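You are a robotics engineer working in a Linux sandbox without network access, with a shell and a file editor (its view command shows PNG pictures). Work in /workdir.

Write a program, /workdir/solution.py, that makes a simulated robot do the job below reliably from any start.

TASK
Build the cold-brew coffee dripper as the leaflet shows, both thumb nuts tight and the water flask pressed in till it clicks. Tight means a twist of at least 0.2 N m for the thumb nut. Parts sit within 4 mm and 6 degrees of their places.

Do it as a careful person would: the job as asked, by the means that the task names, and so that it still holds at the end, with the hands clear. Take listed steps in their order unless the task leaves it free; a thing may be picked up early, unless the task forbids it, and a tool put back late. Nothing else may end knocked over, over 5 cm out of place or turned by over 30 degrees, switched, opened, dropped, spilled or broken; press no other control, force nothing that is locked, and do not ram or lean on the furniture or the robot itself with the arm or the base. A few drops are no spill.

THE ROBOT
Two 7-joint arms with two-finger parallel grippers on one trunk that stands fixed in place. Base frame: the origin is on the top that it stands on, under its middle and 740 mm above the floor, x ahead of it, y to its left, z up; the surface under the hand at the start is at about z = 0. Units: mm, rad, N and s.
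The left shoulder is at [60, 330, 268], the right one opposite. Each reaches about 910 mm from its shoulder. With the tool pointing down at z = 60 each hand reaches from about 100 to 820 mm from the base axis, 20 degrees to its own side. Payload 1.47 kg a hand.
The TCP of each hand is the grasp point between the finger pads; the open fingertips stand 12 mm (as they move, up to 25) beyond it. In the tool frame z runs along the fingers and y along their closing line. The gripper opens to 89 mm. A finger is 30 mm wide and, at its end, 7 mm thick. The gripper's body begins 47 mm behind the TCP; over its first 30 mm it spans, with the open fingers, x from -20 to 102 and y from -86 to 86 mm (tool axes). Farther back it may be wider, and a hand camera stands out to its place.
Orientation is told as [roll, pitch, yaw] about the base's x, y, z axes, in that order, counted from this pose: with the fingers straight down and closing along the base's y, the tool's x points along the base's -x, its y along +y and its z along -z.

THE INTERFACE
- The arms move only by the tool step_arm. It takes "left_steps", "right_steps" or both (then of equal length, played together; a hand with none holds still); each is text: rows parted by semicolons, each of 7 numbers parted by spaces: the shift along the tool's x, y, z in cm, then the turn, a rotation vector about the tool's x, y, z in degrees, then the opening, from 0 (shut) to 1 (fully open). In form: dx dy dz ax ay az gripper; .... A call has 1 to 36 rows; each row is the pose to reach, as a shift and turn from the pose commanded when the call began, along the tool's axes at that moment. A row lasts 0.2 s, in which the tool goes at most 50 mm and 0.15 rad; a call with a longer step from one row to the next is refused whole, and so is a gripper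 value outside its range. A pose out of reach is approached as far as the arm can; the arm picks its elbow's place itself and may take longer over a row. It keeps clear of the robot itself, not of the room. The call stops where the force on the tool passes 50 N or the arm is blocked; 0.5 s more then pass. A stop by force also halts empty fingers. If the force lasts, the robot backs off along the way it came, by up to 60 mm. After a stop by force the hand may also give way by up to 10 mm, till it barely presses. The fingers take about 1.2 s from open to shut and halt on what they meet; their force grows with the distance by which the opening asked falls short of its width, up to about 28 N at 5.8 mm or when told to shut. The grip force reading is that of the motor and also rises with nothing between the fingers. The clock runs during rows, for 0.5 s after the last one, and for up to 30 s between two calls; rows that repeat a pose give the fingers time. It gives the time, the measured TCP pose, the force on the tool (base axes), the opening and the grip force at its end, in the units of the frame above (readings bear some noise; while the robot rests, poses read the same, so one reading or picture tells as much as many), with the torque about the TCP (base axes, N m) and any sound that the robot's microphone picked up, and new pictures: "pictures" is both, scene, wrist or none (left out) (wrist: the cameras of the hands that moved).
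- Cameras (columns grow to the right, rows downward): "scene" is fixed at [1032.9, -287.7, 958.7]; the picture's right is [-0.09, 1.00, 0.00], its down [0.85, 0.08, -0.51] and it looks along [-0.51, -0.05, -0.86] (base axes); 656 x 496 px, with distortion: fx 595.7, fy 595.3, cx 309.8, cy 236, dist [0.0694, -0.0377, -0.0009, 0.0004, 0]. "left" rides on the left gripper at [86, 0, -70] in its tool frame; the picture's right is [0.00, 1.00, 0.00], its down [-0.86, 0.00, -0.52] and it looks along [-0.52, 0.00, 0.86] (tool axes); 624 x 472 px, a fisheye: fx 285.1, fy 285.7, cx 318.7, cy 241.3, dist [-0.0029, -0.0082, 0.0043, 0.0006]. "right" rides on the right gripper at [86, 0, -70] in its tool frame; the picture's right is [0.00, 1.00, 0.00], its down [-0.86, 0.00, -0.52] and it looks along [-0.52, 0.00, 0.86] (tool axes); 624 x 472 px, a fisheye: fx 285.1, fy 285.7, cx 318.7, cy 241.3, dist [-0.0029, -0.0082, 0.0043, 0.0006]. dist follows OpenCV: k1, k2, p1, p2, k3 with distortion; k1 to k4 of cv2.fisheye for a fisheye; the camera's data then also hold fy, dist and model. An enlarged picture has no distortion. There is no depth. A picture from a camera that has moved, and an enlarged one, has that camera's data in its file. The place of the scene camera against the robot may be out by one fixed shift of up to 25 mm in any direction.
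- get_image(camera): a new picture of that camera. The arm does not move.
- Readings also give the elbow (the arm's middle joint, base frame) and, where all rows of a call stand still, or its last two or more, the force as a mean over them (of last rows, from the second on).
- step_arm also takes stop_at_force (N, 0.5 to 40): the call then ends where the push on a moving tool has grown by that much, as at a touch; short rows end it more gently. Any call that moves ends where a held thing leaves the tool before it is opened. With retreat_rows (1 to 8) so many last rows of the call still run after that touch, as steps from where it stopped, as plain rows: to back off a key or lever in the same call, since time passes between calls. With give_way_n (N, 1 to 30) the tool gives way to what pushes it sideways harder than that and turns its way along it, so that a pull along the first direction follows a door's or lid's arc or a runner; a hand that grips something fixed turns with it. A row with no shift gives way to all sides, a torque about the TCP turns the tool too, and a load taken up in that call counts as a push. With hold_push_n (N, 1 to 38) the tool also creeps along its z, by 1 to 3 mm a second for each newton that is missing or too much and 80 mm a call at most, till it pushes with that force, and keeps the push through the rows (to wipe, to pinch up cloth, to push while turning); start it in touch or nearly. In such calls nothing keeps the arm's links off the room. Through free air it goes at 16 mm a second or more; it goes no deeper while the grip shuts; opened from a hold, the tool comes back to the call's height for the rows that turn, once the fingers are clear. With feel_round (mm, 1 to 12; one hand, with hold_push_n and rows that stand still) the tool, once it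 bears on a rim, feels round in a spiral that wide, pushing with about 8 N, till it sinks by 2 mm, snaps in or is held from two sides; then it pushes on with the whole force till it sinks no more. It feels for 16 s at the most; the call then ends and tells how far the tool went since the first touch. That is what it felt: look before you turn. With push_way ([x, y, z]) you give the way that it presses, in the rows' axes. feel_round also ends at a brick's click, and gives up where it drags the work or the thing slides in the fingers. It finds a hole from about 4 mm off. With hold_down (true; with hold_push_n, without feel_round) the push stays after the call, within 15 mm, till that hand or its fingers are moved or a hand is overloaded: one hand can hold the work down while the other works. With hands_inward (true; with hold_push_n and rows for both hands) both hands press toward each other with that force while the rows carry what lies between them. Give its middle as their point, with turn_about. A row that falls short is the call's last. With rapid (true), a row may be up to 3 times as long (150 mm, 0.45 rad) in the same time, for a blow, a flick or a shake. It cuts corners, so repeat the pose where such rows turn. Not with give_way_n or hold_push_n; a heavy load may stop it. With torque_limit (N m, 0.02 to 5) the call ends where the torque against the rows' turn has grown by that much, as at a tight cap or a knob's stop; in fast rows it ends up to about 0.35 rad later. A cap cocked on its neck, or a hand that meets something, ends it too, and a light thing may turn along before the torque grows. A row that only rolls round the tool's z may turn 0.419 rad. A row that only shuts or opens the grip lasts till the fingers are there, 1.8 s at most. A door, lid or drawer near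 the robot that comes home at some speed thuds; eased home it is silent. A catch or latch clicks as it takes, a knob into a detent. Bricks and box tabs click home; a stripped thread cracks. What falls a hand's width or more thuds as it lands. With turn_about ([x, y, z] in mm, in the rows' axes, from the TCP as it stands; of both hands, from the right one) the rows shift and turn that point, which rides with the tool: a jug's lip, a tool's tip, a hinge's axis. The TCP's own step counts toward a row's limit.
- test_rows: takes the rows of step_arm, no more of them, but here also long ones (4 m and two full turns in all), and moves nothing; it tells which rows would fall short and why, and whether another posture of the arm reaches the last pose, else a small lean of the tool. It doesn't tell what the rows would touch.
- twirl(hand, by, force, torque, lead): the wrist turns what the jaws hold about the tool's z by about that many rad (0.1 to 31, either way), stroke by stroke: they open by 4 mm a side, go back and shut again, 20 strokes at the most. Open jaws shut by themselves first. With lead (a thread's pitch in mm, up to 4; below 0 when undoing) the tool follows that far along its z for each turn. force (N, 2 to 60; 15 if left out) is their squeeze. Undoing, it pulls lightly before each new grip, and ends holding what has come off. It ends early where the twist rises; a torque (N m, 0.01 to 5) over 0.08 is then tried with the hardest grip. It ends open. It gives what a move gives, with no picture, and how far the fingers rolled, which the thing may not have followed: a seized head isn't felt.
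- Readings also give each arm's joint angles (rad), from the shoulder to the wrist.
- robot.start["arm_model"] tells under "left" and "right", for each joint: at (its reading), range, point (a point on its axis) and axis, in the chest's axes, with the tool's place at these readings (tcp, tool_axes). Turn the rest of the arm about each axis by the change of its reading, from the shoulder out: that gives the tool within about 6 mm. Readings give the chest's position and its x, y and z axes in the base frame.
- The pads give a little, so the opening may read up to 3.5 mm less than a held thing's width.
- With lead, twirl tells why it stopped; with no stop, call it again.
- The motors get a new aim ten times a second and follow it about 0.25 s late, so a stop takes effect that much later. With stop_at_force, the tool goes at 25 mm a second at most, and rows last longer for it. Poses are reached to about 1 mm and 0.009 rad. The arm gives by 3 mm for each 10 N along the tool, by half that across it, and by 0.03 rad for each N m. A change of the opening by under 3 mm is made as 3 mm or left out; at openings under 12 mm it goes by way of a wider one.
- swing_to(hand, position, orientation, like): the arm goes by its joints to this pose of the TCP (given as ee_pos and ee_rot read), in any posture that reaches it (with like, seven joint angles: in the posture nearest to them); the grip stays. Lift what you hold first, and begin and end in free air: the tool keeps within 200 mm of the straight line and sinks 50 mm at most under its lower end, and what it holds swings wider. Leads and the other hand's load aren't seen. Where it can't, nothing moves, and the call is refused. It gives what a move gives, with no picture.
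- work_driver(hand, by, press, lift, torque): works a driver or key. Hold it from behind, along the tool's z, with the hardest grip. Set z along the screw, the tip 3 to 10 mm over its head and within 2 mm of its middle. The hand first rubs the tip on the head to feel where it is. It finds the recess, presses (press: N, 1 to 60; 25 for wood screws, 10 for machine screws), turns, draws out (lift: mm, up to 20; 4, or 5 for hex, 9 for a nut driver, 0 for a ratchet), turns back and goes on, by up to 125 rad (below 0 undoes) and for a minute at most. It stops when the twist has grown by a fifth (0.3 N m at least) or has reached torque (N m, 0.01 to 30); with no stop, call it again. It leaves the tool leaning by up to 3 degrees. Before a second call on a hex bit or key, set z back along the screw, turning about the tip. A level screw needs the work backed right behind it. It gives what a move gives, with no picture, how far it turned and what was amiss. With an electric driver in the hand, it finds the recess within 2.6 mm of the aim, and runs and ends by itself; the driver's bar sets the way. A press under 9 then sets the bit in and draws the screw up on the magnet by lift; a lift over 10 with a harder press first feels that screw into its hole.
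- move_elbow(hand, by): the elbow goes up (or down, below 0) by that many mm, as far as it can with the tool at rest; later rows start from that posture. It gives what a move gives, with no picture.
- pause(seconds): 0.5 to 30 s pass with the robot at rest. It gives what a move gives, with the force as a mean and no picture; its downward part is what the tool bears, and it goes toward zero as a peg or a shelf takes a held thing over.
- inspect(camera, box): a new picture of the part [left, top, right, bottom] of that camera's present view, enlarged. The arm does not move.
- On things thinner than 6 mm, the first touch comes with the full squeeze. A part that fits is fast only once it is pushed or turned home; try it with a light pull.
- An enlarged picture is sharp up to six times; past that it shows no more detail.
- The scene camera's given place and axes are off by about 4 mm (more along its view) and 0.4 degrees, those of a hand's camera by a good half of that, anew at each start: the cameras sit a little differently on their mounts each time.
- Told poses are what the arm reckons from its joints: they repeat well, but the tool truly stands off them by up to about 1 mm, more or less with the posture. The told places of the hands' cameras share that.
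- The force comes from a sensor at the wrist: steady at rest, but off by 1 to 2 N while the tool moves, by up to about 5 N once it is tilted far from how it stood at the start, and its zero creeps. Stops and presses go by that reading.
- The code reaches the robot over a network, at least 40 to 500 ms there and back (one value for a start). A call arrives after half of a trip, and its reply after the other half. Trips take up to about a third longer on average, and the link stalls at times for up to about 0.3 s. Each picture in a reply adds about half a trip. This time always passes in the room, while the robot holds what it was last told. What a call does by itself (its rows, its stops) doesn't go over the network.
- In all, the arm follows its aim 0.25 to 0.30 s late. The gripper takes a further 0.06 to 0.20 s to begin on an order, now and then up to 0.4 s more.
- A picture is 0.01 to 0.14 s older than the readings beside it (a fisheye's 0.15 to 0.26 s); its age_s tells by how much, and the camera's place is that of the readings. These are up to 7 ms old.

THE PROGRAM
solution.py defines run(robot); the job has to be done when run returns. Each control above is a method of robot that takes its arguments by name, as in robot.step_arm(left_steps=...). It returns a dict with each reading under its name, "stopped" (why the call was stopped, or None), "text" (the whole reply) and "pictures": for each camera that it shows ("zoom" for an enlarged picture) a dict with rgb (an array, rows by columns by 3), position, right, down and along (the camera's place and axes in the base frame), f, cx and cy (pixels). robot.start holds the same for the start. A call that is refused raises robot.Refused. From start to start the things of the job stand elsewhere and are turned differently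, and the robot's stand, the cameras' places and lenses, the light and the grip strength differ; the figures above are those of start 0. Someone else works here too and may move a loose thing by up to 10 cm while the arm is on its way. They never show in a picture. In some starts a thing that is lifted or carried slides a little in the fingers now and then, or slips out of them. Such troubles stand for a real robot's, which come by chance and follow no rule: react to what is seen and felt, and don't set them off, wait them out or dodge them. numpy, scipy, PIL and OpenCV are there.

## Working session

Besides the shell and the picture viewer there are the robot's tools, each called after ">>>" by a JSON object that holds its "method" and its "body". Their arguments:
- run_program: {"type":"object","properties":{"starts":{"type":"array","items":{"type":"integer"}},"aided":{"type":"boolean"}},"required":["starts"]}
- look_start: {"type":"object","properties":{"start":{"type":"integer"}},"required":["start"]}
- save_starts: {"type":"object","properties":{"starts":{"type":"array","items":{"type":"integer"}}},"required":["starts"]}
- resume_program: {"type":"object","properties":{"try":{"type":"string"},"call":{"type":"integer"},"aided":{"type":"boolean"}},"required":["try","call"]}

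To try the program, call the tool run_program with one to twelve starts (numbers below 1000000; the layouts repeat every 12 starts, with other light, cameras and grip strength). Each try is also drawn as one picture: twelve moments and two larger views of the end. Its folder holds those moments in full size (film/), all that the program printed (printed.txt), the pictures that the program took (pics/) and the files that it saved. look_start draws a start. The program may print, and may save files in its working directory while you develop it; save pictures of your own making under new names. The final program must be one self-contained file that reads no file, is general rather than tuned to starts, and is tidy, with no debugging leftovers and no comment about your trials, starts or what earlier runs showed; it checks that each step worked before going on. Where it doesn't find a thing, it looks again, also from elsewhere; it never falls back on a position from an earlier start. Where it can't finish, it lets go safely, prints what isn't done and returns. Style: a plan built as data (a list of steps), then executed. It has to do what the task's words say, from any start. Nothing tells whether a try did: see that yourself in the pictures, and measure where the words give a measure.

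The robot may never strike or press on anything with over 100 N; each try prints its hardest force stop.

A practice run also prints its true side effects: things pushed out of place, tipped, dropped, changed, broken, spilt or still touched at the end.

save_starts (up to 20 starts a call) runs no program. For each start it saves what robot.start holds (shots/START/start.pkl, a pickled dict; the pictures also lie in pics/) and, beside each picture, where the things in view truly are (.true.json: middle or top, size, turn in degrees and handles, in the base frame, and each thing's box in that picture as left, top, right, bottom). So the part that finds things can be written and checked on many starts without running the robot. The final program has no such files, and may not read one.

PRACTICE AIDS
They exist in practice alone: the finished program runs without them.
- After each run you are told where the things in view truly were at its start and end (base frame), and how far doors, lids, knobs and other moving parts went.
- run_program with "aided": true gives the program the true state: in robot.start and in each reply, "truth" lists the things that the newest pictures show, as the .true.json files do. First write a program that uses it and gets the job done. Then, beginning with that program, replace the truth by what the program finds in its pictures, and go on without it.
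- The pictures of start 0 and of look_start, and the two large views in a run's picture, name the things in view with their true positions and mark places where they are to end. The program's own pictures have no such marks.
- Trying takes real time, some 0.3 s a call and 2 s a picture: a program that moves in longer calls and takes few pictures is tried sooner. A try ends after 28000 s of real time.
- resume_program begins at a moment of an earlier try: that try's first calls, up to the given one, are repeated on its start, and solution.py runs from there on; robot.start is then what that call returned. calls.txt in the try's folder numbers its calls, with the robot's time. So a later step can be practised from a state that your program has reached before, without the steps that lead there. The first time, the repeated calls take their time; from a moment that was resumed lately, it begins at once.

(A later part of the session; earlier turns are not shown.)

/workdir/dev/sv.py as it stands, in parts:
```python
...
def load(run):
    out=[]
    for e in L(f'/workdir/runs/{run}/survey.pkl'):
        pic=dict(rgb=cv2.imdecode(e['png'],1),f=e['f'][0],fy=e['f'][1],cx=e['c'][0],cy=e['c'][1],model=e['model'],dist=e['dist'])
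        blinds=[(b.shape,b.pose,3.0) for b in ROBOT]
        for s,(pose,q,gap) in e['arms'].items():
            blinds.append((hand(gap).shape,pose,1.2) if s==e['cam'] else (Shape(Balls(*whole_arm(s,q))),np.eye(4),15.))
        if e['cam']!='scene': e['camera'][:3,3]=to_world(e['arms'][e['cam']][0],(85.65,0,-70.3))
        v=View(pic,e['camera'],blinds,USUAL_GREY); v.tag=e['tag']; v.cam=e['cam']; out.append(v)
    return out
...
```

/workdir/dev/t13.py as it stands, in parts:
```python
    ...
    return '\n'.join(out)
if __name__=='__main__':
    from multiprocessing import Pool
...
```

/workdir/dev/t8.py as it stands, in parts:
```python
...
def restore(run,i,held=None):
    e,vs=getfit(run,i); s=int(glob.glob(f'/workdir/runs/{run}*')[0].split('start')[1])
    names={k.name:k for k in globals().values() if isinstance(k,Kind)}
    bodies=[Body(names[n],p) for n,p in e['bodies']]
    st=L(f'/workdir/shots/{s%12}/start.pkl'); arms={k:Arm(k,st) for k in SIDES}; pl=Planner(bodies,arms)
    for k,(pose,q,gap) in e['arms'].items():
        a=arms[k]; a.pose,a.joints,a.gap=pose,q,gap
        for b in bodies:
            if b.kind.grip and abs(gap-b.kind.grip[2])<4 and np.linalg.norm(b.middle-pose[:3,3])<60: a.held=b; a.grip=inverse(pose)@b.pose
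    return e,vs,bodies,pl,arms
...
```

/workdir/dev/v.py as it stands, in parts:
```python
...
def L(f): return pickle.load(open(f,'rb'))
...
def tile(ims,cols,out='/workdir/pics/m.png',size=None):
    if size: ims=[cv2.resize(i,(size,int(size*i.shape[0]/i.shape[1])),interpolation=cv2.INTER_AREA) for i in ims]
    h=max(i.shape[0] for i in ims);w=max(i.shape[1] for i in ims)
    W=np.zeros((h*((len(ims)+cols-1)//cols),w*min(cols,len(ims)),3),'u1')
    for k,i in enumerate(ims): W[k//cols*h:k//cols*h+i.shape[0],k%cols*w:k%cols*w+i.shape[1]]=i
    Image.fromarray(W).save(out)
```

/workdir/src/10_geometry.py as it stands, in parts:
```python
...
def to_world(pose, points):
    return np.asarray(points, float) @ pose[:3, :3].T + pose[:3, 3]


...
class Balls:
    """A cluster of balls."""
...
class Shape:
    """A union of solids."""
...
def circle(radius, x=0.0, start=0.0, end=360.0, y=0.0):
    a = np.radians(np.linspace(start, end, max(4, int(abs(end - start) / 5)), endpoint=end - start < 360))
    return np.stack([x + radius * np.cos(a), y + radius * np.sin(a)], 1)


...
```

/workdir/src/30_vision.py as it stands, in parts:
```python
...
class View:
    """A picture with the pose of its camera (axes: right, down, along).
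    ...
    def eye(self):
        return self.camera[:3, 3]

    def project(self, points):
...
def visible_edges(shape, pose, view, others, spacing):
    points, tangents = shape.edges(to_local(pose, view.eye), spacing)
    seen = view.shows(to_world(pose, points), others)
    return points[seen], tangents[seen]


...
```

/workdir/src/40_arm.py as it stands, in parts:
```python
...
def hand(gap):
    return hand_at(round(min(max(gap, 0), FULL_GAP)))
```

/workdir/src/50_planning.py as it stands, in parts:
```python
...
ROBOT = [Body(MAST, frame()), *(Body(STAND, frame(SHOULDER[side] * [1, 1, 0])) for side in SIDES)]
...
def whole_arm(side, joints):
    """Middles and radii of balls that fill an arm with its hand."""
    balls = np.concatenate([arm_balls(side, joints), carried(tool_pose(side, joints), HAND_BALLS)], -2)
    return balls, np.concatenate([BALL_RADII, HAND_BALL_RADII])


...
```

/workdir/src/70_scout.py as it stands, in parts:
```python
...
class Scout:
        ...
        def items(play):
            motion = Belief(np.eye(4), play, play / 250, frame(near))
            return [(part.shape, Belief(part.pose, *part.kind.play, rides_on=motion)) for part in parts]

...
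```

```bash
cd /workdir; ./lg 015_start0 | cut -c1-250; ./lg 015_start9 | cut -c1-250
```

```text
   [1] t2 step_arm r {4, 'saf': 20} -> [404.5, -496.8, 324.8] F[-0.1, 0.0, 0.0] g88.8  
sheets ('parts board', (0.85), ([ 388., -230.,    0.]), 135) ('leaflet', (0.8), ([ 364., -698.,    0.]), 141)
plinth 1.37 [[  -0.71   -0.7     0.    355.84]  [   0.7    -0.71    0.   -267.78]  [  -0.      0.      1.      7.27]  [   0.      0.      0.      1.  ]]
  fit#0 calibrate plinth | 0.92 p6 [1.  2.3 2.2] [ 0.   0.  -0.2]
cal [-0.32 -1.9  -5.44 -0.   -0.    0.  ] [ 353.48 -268.74    9.46]
parts board 0.81 [ 395.76 -226.57   -1.77] 135.10
leaflet 0.44 [ 371.2  -692.92   -1.58] 140.58
gather wide shelf ((1.17), ([ 585., -475.,   23.])) ((1.03), ([ 358., -263.,   52.])) ((0.92), ([ 349., -523.,   55.])) ((0.8), ([ 405., -317.,   57.])) ((0.52), ([  75., -123.,    4.]))
  fit#1 examine wide shelf | 0.52 p3 [ 2.3 -0.1 -0.1] [ 0.   0.6 -0.4]
  fit#2 examine wide shelf | 0.52 p3 [ 1.6 -0.   0.7] [-0.1  0.9 -0.1]
gather narrow shelf ((1.58), ([ 587., -474.,   22.])) ((1.02), ([ 348., -548.,   44.])) ((0.89), ([ 402., -321.,   49.])) ((0.66), ([  76., -123.,    5.])) ((0.24), ([ 269., -242.,   37.]))
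  fit#3 examine narrow shelf | 0.91 p3 [0.1 0.6 0.5] [-1.  -0.5  0.3]
  fit#4 examine narrow shelf | 0.91 p3 [-0. -0. -0.] [-0.1 -0.   0. ]
gather post ((1.68), ([ 484., -139.,   25.]))
  fit#5 examine post | 0.95 p3 [ 0.2 -1.1  0.4] [0.1 0.1 2.2]
  fit#6 examine post | 0.95 p3 [ 0.1 -0.   0. ] [0.  0.  0.1]
gather post ((1.59), ([ 438., -184.,   26.]))
  fit#7 examine post | 0.93 p3 [ 0.5 -0.7 -0.7] [ -0.3  -0.2 -10.2]
  fit#8 examine post | 0.93 p3 [ 0.1 -0.  -0. ] [ 0.  -0.   0.1]
gather flask ((1.3), ([201.,  70.,  38.]))
  fit#9 examine flask | 0.84 p3 [-0.7 -0.8 -0.5] [-0.3 -1.2  0. ]
  fit#10 examine flask | 0.84 p3 [ 0.  -0.1  0. ] [ 0.1 -0.   0. ]
gather lid ((1.67), ([  77., -113.,   24.])) ((0.92), ([ 305., -215.,   63.])) ((0.64), ([ 406., -310.,   55.]))
  fit#11 examine lid | 0.90 p3 [0.4 0.6 0.5] [0.8 0.3 0. ]
  fit#12 examine lid | 0.90 p3 [ 0.  0. -0.] [-0. -0. -0.]
gather grounds glass ((0.75), ([224., -96.,  46.]))
gather carafe ((1.43), ([ 195., -310.,   43.]))
  fit#13 examine carafe | 0.69 p3 [0.2 1.  0.6] [ 1.1 -0.7 -0. ]
  fit#14 examine carafe | 0.68 p3 [-0.2  0.3  0.2] [-0.1 -0.7 -0. ]
gather valve ((1.71), ([ 170., -218.,   32.]))
  fit#15 examine valve | 0.90 p3 [-0.9 -0.   1.6] [-1.1  0.7  0. ]
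  fit#16 examine valve | 0.90 p3 [ 0.1  0.  -0. ] [ 0.  -0.2  0. ]
gather thumb nut ((1.82), ([ 696., -250.,    6.]))
  fit#17 examine thumb nut | 0.91 p3 [0.4 0.6 0.3] [-0.7 -3.4 -0. ]
  fit#18 examine thumb nut | 0.91 p3 [-0. -0.  0.] [-0.  0. -0.]
gather thumb nut ((1.67), ([ 709., -376.,   17.]))
  fit#19 examine thumb nut | 0.91 p3 [-0.   0.1  0.8] [ 0.7 -1.8 -0. ]
  fit#20 examine thumb nut | 0.91 p3 [ 0. -0. -0.] [-0. -0. -0.]
gather sieve ((1.4), ([377.,  -1.,  30.]))
  fit#21 examine sieve | 0.89 p3 [0.1 0.8 0.2] [-0.3  0.9  0. ]
  fit#22 examine sieve | 0.89 p3 [ 0. -0.  0.] [-0.1  0.1 -0. ]
REFUSED Refused: it found no way there; nothing moved [ 0.72  0.02  0.19  1.98 -0.23  1.18 -1.36] [ 1.12  0.27  0.23  1.64 -0.25  1.35 -0.94]
REFUSED Refused: it found no way there; nothing moved [ 0.94  0.1   0.41  1.64 -0.27  1.29 -0.93] [ 1.12  0.27  0.23  1.64 -0.25  1.35 -0.94]
REFUSED Refused: it found no way there; nothing moved [ 0.94  0.1   0.41  1.64 -0.27  1.29 -0.93] [ 1.12  0.27  0.23  1.64 -0.25  1.35 -0.94]
REFUSED Refused: it found no way there; nothing moved [ 0.94  0.1   0.41  1.64 -0.27  1.29 -0.93] [ 1.12  0.27  0.23  1.64 -0.25  1.35 -0.94]
REFUSED Refused: it found no way there; nothing moved [ 0.94  0.1   0.41  1.64 -0.27  1.29 -0.93] [ 1.12  0.27  0.23  1.64 -0.25  1.35 -0.94]
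REFUSED Refused: it found no way there; nothing moved [ 0.94  0.1   0.41  1.64 -0.27  1.29 -0.93] [ 1.12  0.27  0.23  1.64 -0.25  1.35 -0.94]
NOWAY ([ 0.94,  0.1 ,  0.41,  1.64, -0.27,  1.29, -0.93]) ([ 1.12,  0.27,  0.23,  1.64, -0.25,  1.35, -0.94])
  fit#23 calibrate plinth | 0.92 p2 [0.8 0.  0.8] [-0.1 -0.1 -0.3]
cal [ 0.18  0.64 -1.37 -0.    0.01 -0.  ] [ 352.94 -268.21   10.28]
gather grounds glass ((0.71), ([224., -99.,  48.]))
Traceback (most recent call last):   File "solution.py", line 2042, in run     try: s.survey([WIDE_SHELF,NARROW_SHELF,POST,POST,FLASK,LID,GLASS,CARAFE,VALVE,NUT,NUT,SIEVE])          ~~~~~~~~^^^^^^^^^^^^^^^^^^^^^^^^^^^^^^^^^^^^^^^^^^^^^^^^^^^^^^^^^^^^
BODY table [   0.    0. -500.] 0.00
BODY parts board [ 395.8 -226.6    5.5] 0.00
BODY leaflet [ 371.4 -692.   131.9] 0.19
BODY plinth [ 352.9 -268.2   30.3] 0.10
BODY rails and holders [ 421.6 -217.    25. ] 0.00
BODY wide shelf [ 586.9 -473.6   23.2] 0.16
BODY narrow shelf [ 586.9 -473.8   22.9] 0.15
BODY post [ 484.5 -137.7   25.3] 90.01
BODY post [ 438.5 -183.7   25.5] 90.01
BODY flask [200.2  69.6  38.9] 90.34
BODY lid [  77.3 -112.5   24.6] 0.06
BODY carafe [ 195.  -309.1   43.4] 14.67
BODY valve [ 169.3 -218.4   33.7] 0.26
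BODY thumb nut [ 696.6 -249.6    6.7] 0.44
BODY thumb nut [ 709.4 -375.5   17.7] 0.47
BODY sieve [377.6   0.   29.7] 0.22
   [1] t5 step_arm r {11, 'saf': 20} -> [664.6, -330.4, 325.7] F[0.0, -0.1, 0.2] g88.9  
sheets ('parts board', (0.83), ([ 388., -218.,    0.]), 135) ('leaflet', (0.93), ([ 328., -686.,    0.]), 147)
plinth 1.52 [[  -0.71   -0.71    0.    352.61]  [   0.71   -0.71   -0.   -268.5 ]  [   0.      0.      1.     11.46]  [   0.      0.      0.      1.  ]]
  fit#0 calibrate plinth | 0.90 p6 [-0.2 -0.2 -0.4] [0.1 0.  0.1]
cal [-0.86 -0.85 -0.13 -0.    0.   -0.  ] [ 352.89 -268.53   11.01]
parts board 0.86 [ 395.6  -226.83   -0.91] 135.10
leaflet 0.39 [ 341.39 -673.76    0.92] 143.93
gather wide shelf ((1.14), ([ 586., -474.,   24.])) ((0.85), ([ 356., -266.,   48.])) ((0.8), ([ 315., -505.,   57.])) ((0.8), ([ 417., -325.,   52.])) ((0.49), ([  77., -174.,    9.]))
  fit#1 examine wide shelf | 0.45 p3 [ 0.2  0.2 -0.2] [-1.  -0.1  0. ]
  fit#2 examine wide shelf | 0.45 p3 [ 0.2 -0.  -0.1] [ 0.2 -0.1  0. ]
  fit#3 examine wide shelf | 0.30 p3 [-0.1  2.   1.9] [-0.2  0.8  0.7]
  fit#4 examine wide shelf | 0.23 p3 [-0.2  0.  -0.3] [-0.3 -0.7 -0.1]
  fit#5 examine wide shelf | 0.16 p3 [-0.7 -1.7 -2.3] [-3.6 -3.5  2.4]
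  fit#6 examine wide shelf | 0.20 p3 [-0.1 -1.2 -1. ] [-4.  -0.4 -0.4]
gather narrow shelf ((1.66), ([ 586., -474.,   24.])) ((0.84), ([ 327., -525.,   55.])) ((0.57), ([  84., -182.,   14.])) ((0.05), ([ 408., -326.,   39.])) ((0.02), ([ 268., -243.,   39.]))
  fit#7 examine narrow shelf | 0.89 p3 [ 0.1  0.3 -0.3] [-1.8  0.1 -0.1]
  fit#8 examine narrow shelf | 0.89 p3 [-0.  0. -0.] [ 0. -0. -0.]
gather post ((1.61), ([ 484., -139.,   26.]))
  fit#9 examine post | 0.94 p3 [-0.7  0.1  0.9] [ 0.  -0.2  4.3]
  fit#10 examine post | 0.94 p3 [-0.  0. -0.] [-0.  -0.   0.1]
gather post ((1.37), ([ 425., -171.,   27.]))
  fit#11 examine post | 0.75 p3 [-0.4  0.3 -0.4] [ -0.2  -0.3 -11.8]
  fit#12 examine post | 0.93 p3 [0. 0. 0.] [0.  0.  0.2]
gather flask ((1.06), ([282., -61.,  40.]))
  fit#13 examine flask | 0.64 p3 [ 0.2 -0.1  0.3] [ 2.9 -1.2 -0. ]
  fit#14 examine flask | 0.63 p3 [ 0. -0.  0.] [-0. -0.  0.]
gather lid ((1.44), ([  78., -185.,   21.])) ((0.92), ([ 316., -218.,   56.])) ((0.51), ([ 409., -301.,   50.]))
  fit#15 examine lid | 0.86 p3 [0.2 1.  0.1] [ 0.3 -0.3  0. ]
  fit#16 examine lid | 0.86 p3 [-0. -0. -0.] [0. 0. 0.]
gather grounds glass ((0.81), ([155., 154.,  28.])) ((0.7), ([ 326., -564.,   38.]))
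NOWAY ([ 2.32, -0.78,  0.16,  2.83, -0.24,  1.47, -1.87]) ([ 2.63, -0.01, -1.43,  2.3 ,  0.51,  0.75,  1.64])
  fit#17 calibrate plinth | 0.90 p2 [-0.4 -0.4 -0.5] [-0.  -0.1  0.3]
cal [ 2.6   1.46 -4.34 -0.    0.    0.  ] [ 353.42 -268.51   10.49]
  fit#18 examine grounds glass | 0.82 p3 [ 1.2  2.3 -0.2] [-3.6 -1.4  0. ]
  fit#19 examine grounds glass | 0.82 p3 [ 1.8 -3.1 -0.4] [ 0.3 -0.2  0. ]
gather carafe ((1.3), ([ 137., -255.,   44.]))
  fit#20 examine carafe | 0.73 p3 [-0.4  0.  -0.6] [ 3.8 -1.1  0. ]
  fit#21 examine carafe | 0.47 p3 [ 0.2  0.1 -0.1] [-0.4  0.7  0. ]
gather valve ((1.44), ([255.,   9.,  33.]))
  fit#22 examine valve | 0.83 p3 [-0.2  0.2  0.8] [ 4.   0.6 -0. ]
  fit#23 examine valve | 0.83 p3 [-0.  -0.   0.1] [ 0.1 -0.1 -0. ]
gather thumb nut ((1.67), ([ 606., -149.,    4.]))
  fit#24 examine thumb nut | 0.77 p3 [ 0.1  0.8 -0.6] [ 0.6 -1.6  0. ]
  fit#25 examine thumb nut | 0.77 p3 [ 0.  0. -0.] [0.  0.1 0. ]
gather thumb nut ((1.3), ([ 775., -427.,    2.])) ((1.29), ([259.,   6.,  55.])) ((1.12), ([ 601., -153.,   13.])) ((1.01), ([ 339., -564.,   48.])) ((0.97), ([ 263., -501.,   49.]))
  fit#26 examine thumb nut | 0.86 p3 [-1.7  0.9  1.5] [  3.  -14.1   0. ]
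  fit#27 examine thumb nut | 0.85 p3 [ 0.1  0.  -0. ] [ 0.1 -0.2  0. ]
gather sieve ((1.26), ([340.,  28.,  32.])) ((1.04), ([ 182., -567.,   19.])) ((0.88), ([ 255., -483.,   24.])) ((0.75), ([ 309., -506.,   34.])) ((0.63), ([ 461., -584.,   25.]))
  fit#28 examine sieve | 0.73 p3 [0.3 0.5 0.2] [ 0.2  1.1 -0. ]
  fit#29 examine sieve | 0.73 p3 [ 0.  -0.1  0.1] [-0.  0.  0.]
REFUSED Refused: it found no way there; nothing moved [ 1.08  0.05 -0.17  1.94 -0.21  1.19 -1.36] [ 1.14  0.31  0.22  1.59 -0.25  1.37 -0.94]
REFUSED Refused: it found no way there; nothing moved [ 1.11  0.13  0.24  1.59 -0.25  1.29 -0.94] [ 1.14  0.31  0.22  1.59 -0.25  1.37 -0.94]
REFUSED Refused: it found no way there; nothing moved [ 1.1  -0.05  0.26  1.59 -0.25  1.23 -0.94] [ 1.14  0.31  0.22  1.59 -0.25  1.37 -0.94]
REFUSED Refused: it found no way there; nothing moved [ 1.09 -0.23  0.27  1.59 -0.24  1.15 -0.95] [ 1.14  0.31  0.22  1.59 -0.25  1.37 -0.94]
REFUSED Refused: it found no way there; nothing moved [ 1.08 -0.36  0.26  1.59 -0.24  1.1  -0.95] [ 1.14  0.31  0.22  1.59 -0.25  1.37 -0.94]
REFUSED Refused: it found no way there; nothing moved [ 1.15 -0.34  0.04  1.49 -0.07  1.21 -0.88] [ 1.14  0.31  0.22  1.59 -0.25  1.37 -0.94]
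NOWAY ([ 1.15, -0.34,  0.04,  1.49, -0.07,  1.21, -0.88]) ([ 1.14,  0.31,  0.22,  1.59, -0.25,  1.37, -0.94])
gather wide shelf ((1.54), ([ 508., -396.,   23.])) ((0.96), ([ 357., -266.,   49.])) ((0.8), ([ 404., -313.,   57.])) ((0.69), ([ 326., -538.,   68.]))
  fit#30 examine wide shelf | 0.91 p3 [ 0.6 -0.5  0.4] [-0.4  0.  -0.2]
  fit#31 examine wide shelf | 0.91 p3 [0. 0. 0.] [0. 0. 0.]
BODY table [   0.    0. -500.] 0.00
BODY parts board [ 395.6 -226.8    5.5] 0.00
BODY leaflet [ 341.9 -673.   134.4] 0.02
BODY plinth [ 353.5 -268.5   30.5] 0.17
BODY rails and holders [ 421.4 -217.2   25. ] 0.00
BODY narrow shelf [ 586.3 -473.5   23.6] 0.18
BODY post [ 483.5 -138.    27. ] 89.90
BODY post [ 437.8 -184.2   27. ] 89.94
BODY flask [282.6 -60.9  40. ] 90.00
BODY lid [  78.  -183.7   21. ] 14.17
BODY grounds glass [156.5 156.1  27.7] 89.79
BODY carafe [ 136.9 -254.8   43.4] 7.28
BODY valve [254.8   8.8  34. ] 0.33
BODY thumb nut [ 606.4 -148.5    3.6] 1.58
BODY thumb nut [ 773.2 -426.4    3.6] 0.75
BODY sieve [340.   28.5  31.9] 0.31
BODY wide shelf [ 508.6 -396.1   23.7] 0.12
```

```bash
cd /workdir && ls -la --time-style=full-iso runs/015_start0 runs/015_start9 runs/014_start0| cut -c25-; ls -la --time-style=full-iso runs/015_start0/pics | sed -n '4p;5p;$p' | cut -c25-;  ls -la --time-style=full-iso runs/015_start9/pics | sed -n '4p;5p;$p' | cut -c25-; sed -n '1,75p' runs/015_start0/calls.txt | cut -c1-70 | paste - - -
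```

```text
t     4096 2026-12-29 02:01:09.874133781 +0000 .
t     4096 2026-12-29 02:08:22.198154449 +0000 ..
t     6588 1970-01-01 00:00:00.000000000 +0000 calls.txt
t     4096 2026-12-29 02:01:09.822133779 +0000 film
t  1406137 1970-01-01 00:00:00.000000000 +0000 film.png
t 10331185 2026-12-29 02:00:48.966132782 +0000 fits.pkl
t    30905 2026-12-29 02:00:48.947260350 +0000 log.txt
t     4096 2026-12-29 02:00:19.951841144 +0000 pics
t       50 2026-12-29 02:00:48.942132781 +0000 printed.txt
t   116728 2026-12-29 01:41:14.278884160 +0000 solution.py



t    4096 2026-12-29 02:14:25.974171840 +0000 .
t    4096 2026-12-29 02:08:22.198154449 +0000 ..
t    3863 1970-01-01 00:00:00.000000000 +0000 calls.txt
t    4096 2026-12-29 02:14:25.802171832 +0000 film
t 1437347 1970-01-01 00:00:00.000000000 +0000 film.png
t 3409027 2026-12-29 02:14:15.146171322 +0000 fits.pkl
t   11590 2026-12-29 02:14:15.144492736 +0000 log.txt
t    4096 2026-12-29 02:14:08.733349502 +0000 pics
t      45 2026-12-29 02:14:15.138171322 +0000 printed.txt
t  101995 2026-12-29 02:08:22.126100808 +0000 solution.py
t 2862552 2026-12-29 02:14:15.149228163 +0000 views.pkl



t    4096 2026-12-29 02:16:15.918177096 +0000 .
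t    4096 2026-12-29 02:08:22.198154449 +0000 ..
t    4320 1970-01-01 00:00:00.000000000 +0000 calls.txt
t    4096 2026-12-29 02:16:15.310177067 +0000 film
t 1455102 1970-01-01 00:00:00.000000000 +0000 film.png
t 3514117 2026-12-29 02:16:01.626176413 +0000 fits.pkl
t   12728 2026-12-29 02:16:01.621150478 +0000 log.txt
t    4096 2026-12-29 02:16:00.237401316 +0000 pics
t       0 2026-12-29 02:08:22.494561687 +0000 printed.txt
t  101995 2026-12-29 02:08:22.204337295 +0000 solution.py
t 2341117 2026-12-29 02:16:01.629841791 +0000 views.pkl
    269 1970-01-01 00:00:00.000000000 +0000 000_left.json
 427215 1970-01-01 00:00:00.000000000 +0000 000_left.png
 443693 1970-01-01 00:00:00.000000000 +0000 241_right.png
    270 1970-01-01 00:00:00.000000000 +0000 000_left.json
 399187 1970-01-01 00:00:00.000000000 +0000 000_left.png
 473760 1970-01-01 00:00:00.000000000 +0000 268_zoom.png
1 2.4 s step_arm	2 5.5 s swing_to	3 8.8 s swing_to
4 9.9 s pause	5 10.0 s get_image	6 13.8 s swing_to
7 14.8 s pause	8 14.9 s get_image	9 17.5 s swing_to
10 18.6 s pause	11 18.7 s get_image	12 21.4 s swing_to
13 22.5 s pause	14 22.6 s get_image	15 30.5 s swing_to
16 31.6 s pause	17 31.7 s inspect	18 33.7 s swing_to
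19 34.8 s pause	20 34.9 s inspect	21 40.0 s swing_to
22 41.1 s pause	23 41.2 s inspect	24 43.8 s swing_to
25 44.9 s pause	26 45.0 s inspect	27 47.1 s swing_to
28 48.2 s pause	29 48.3 s inspect	30 51.8 s swing_to
31 52.9 s pause	32 53.0 s get_image	33 55.5 s swing_to
34 56.6 s pause	35 56.7 s get_image	36 58.1 s swing_to
37 59.2 s pause	38 59.3 s get_image	39 65.9 s swing_to
40 67.0 s pause	41 67.1 s get_image	42 70.7 s swing_to
43 71.8 s pause	44 71.9 s get_image	45 74.3 s swing_to
46 75.3 s pause	47 75.5 s get_image	48 77.0 s swing_to
49 78.1 s pause	50 78.2 s get_image	51 79.6 s swing_to
52 80.7 s pause	53 80.8 s get_image	54 84.3 s swing_to
55 85.4 s pause	56 85.5 s get_image	57 88.1 s swing_to
58 89.2 s pause	59 89.3 s get_image	60 91.0 s swing_to
61 92.3 s pause	62 92.4 s get_image	63 99.1 s swing_to
64 100.2 s pause	65 100.3 s get_image	66 111.6 s swing_to
67 114.9 s swing_to	68 116.0 s pause	69 116.1 s inspect
70 120.7 s swing_to	71 121.9 s pause	72 122.0 s inspect
73 132.8 s swing_to	74 133.8 s pause	75 133.9 s inspect
```

```bash
cd /workdir && for d in runs/009* runs/010* runs/01[123]*; do echo $d $(stat -c %y $d/solution.py | cut -c12-19) $(stat -c %y $d/printed.txt | cut -c12-19) $(stat -c %y $d/film | cut -c12-19) $(tail -1 $d/calls.txt); done; nproc; free -m; ps aux | head -20
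```

```text
runs/009_start0 00:26:01 00:27:31 00:27:39 97 118.8 s get_image
runs/009_start13 00:26:00 00:27:33 00:27:42 98 125.5 s get_image
runs/010_start11 00:28:45 00:30:39 00:30:47 97 122.0 s get_image
runs/010_start15 00:28:11 00:30:23 00:30:34 97 152.4 s get_image
runs/010_start18 00:28:26 00:30:29 00:30:38 97 139.1 s get_image
runs/010_start2 00:28:28 00:30:17 00:30:27 97 110.9 s get_image
runs/010_start20 00:28:11 00:30:12 00:30:23 97 129.4 s get_image
runs/010_start22 00:28:27 00:30:39 00:30:49 98 155.4 s get_image
runs/010_start4 00:28:11 00:29:59 00:30:09 97 114.3 s get_image
runs/010_start5 00:28:11 00:30:04 00:30:14 97 119.9 s get_image
runs/010_start7 00:28:28 00:30:25 00:30:34 97 124.5 s get_image
runs/010_start9 00:28:47 00:30:52 00:31:01 97 136.1 s get_image
runs/011_start0 00:51:59 00:52:00 00:52:05
runs/012_start0 00:52:33 00:54:13 00:54:29 64 93.2 s swing_to
runs/013_start0 01:01:58 01:09:02 01:09:23 179 305.0 s inspect
2
               total        used        free      shared  buff/cache   available
Mem:            3984         329        3670          13         206        3655
Swap:              0           0           0
USER       PID %CPU %MEM    VSZ   RSS TTY      STAT START   TIME COMMAND
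root         1  0.3  0.3  65412 13504 ?        S<Ll Dec28   0:33 /process_api --firecracker-init --addr 0.0.0.0:2024 --max-ws-buffer-size 32768 --block-local-connections --log-vsock-port 5002 --control-vsock-port 5001 --listen-vsock-port 2024 --tcp-readiness-only --auth-required
root         2  0.0  0.0      0     0 ?        S    Dec28   0:00 [kthreadd]
root         3  0.0  0.0      0     0 ?        S    Dec28   0:00 [pool_workqueue_release]
root         4  0.0  0.0      0     0 ?        I<   Dec28   0:00 [kworker/R-rcu_gp]
root         5  0.0  0.0      0     0 ?        I<   Dec28   0:00 [kworker/R-sync_wq]
root         6  0.0  0.0      0     0 ?        I<   Dec28   0:00 [kworker/R-kvfree_rcu_reclaim]
root         7  0.0  0.0      0     0 ?        I<   Dec28   0:00 [kworker/R-slub_flushwq]
root         8  0.0  0.0      0     0 ?        I<   Dec28   0:00 [kworker/R-netns]
root        10  0.0  0.0      0     0 ?        I<   Dec28   0:00 [kworker/0:0H-kblockd]
root        13  0.0  0.0      0     0 ?        I<   Dec28   0:00 [kworker/R-mm_percpu_wq]
root        14  0.0  0.0      0     0 ?        S    Dec28   0:00 [ksoftirqd/0]
root        15  0.0  0.0      0     0 ?        R    Dec28   0:01 [rcu_preempt]
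root        16  0.0  0.0      0     0 ?        S    Dec28   0:00 [rcu_exp_par_gp_kthread_worker/0]
root        17  0.0  0.0      0     0 ?        S    Dec28   0:00 [rcu_exp_gp_kthread_worker]
root        18  0.0  0.0      0     0 ?        S    Dec28   0:00 [migration/0]
root        19  0.0  0.0      0     0 ?        I<   Dec28   0:00 [kworker/R-vmap_drain]
root        20  0.0  0.0      0     0 ?        I<   Dec28   0:00 [kworker/R-vmap_drain_helpers]
root        21  0.0  0.0      0     0 ?        S    Dec28   0:00 [cpuhp/0]
root        22  0.0  0.0      0     0 ?        S    Dec28   0:00 [cpuhp/1]tail: cannot open 'runs/011_start0/calls.txt' for reading: No such file or directory
```

```bash
cd /workdir/dev
cat > fv.py <<'E'
"""fv.py run cols idx... : overlay logged fits"""
from sv import *
BYNAME={k.name:k for k in globals().values() if isinstance(k,Kind)}
def mkview(w,arms=None):
    pic=dict(rgb=cv2.imdecode(w['png'],1),f=w['f'][0],fy=w['f'][1],cx=w['c'][0],cy=w['c'][1],model=w['model'],dist=w['dist'])
    blinds=[(b.shape,b.pose,3.0) for b in ROBOT]
    for s,(pose,q,gap) in (w.get('arms') or arms).items():
        blinds.append((hand(gap).shape,pose,1.2) if np.linalg.norm(pose[:3,3]-w['camera'][:3,3])<130 else (Shape(Balls(*whole_arm(s,q))),np.eye(4),15.))
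    v=View(pic,w['camera'],blinds,w['grey']); v.cam=w.get('cam'); return v
def rundir(run): return glob.glob(f'/workdir/runs/{run}*')[0] if 'start' not in run else f'/workdir/runs/{run}'
def getfit(run,i,F={}):
    if run not in F: F[run]=L(rundir(run)+'/fits.pkl')
    e=F[run][i]
    return e,[mkview(w,e['arms']) for w in e['views']]
def overlay(v,items,spacing=2.5):
    im=np.clip(v.rgb*1.3,0,255).astype('u1')
    for k,(s,p) in enumerate(items):
        pts,_=visible_edges(s,p,v,[(a,b,.5) for j,(a,b) in enumerate(items) if j!=k],spacing)
        for u in v.project(to_world(p,pts)): cv2.circle(im,tuple(int(round(a*16)) for a in u),14,[(255,0,0),(0,255,0),(0,255,255),(255,0,255)][k%4],-1,cv2.LINE_AA,4)
    return im
if __name__=='__main__':
    ims=[]; run=sys.argv[1]
    for i in sys.argv[3:]:
        if ':' in i: run,i=i.split(':')
        e,vs=getfit(run,int(i))
        for v in vs[:2]:
            im=overlay(v,[(BYNAME[n].shape,p) for n,p,*_ in e['items']])
            cv2.putText(im,f"{i} {e['tag']} "+' '.join('%.2f'%a for a in e['ag']),(4,20),0,.7,(255,255,0),2,cv2.LINE_AA); ims.append(im)
    tile(ims,int(sys.argv[2]),size=min(624,1800//int(sys.argv[2])))
E
python3 fv.py 015_start0 4 13 015_start9:20 13 24 26 28
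```

```text
(no output)
```

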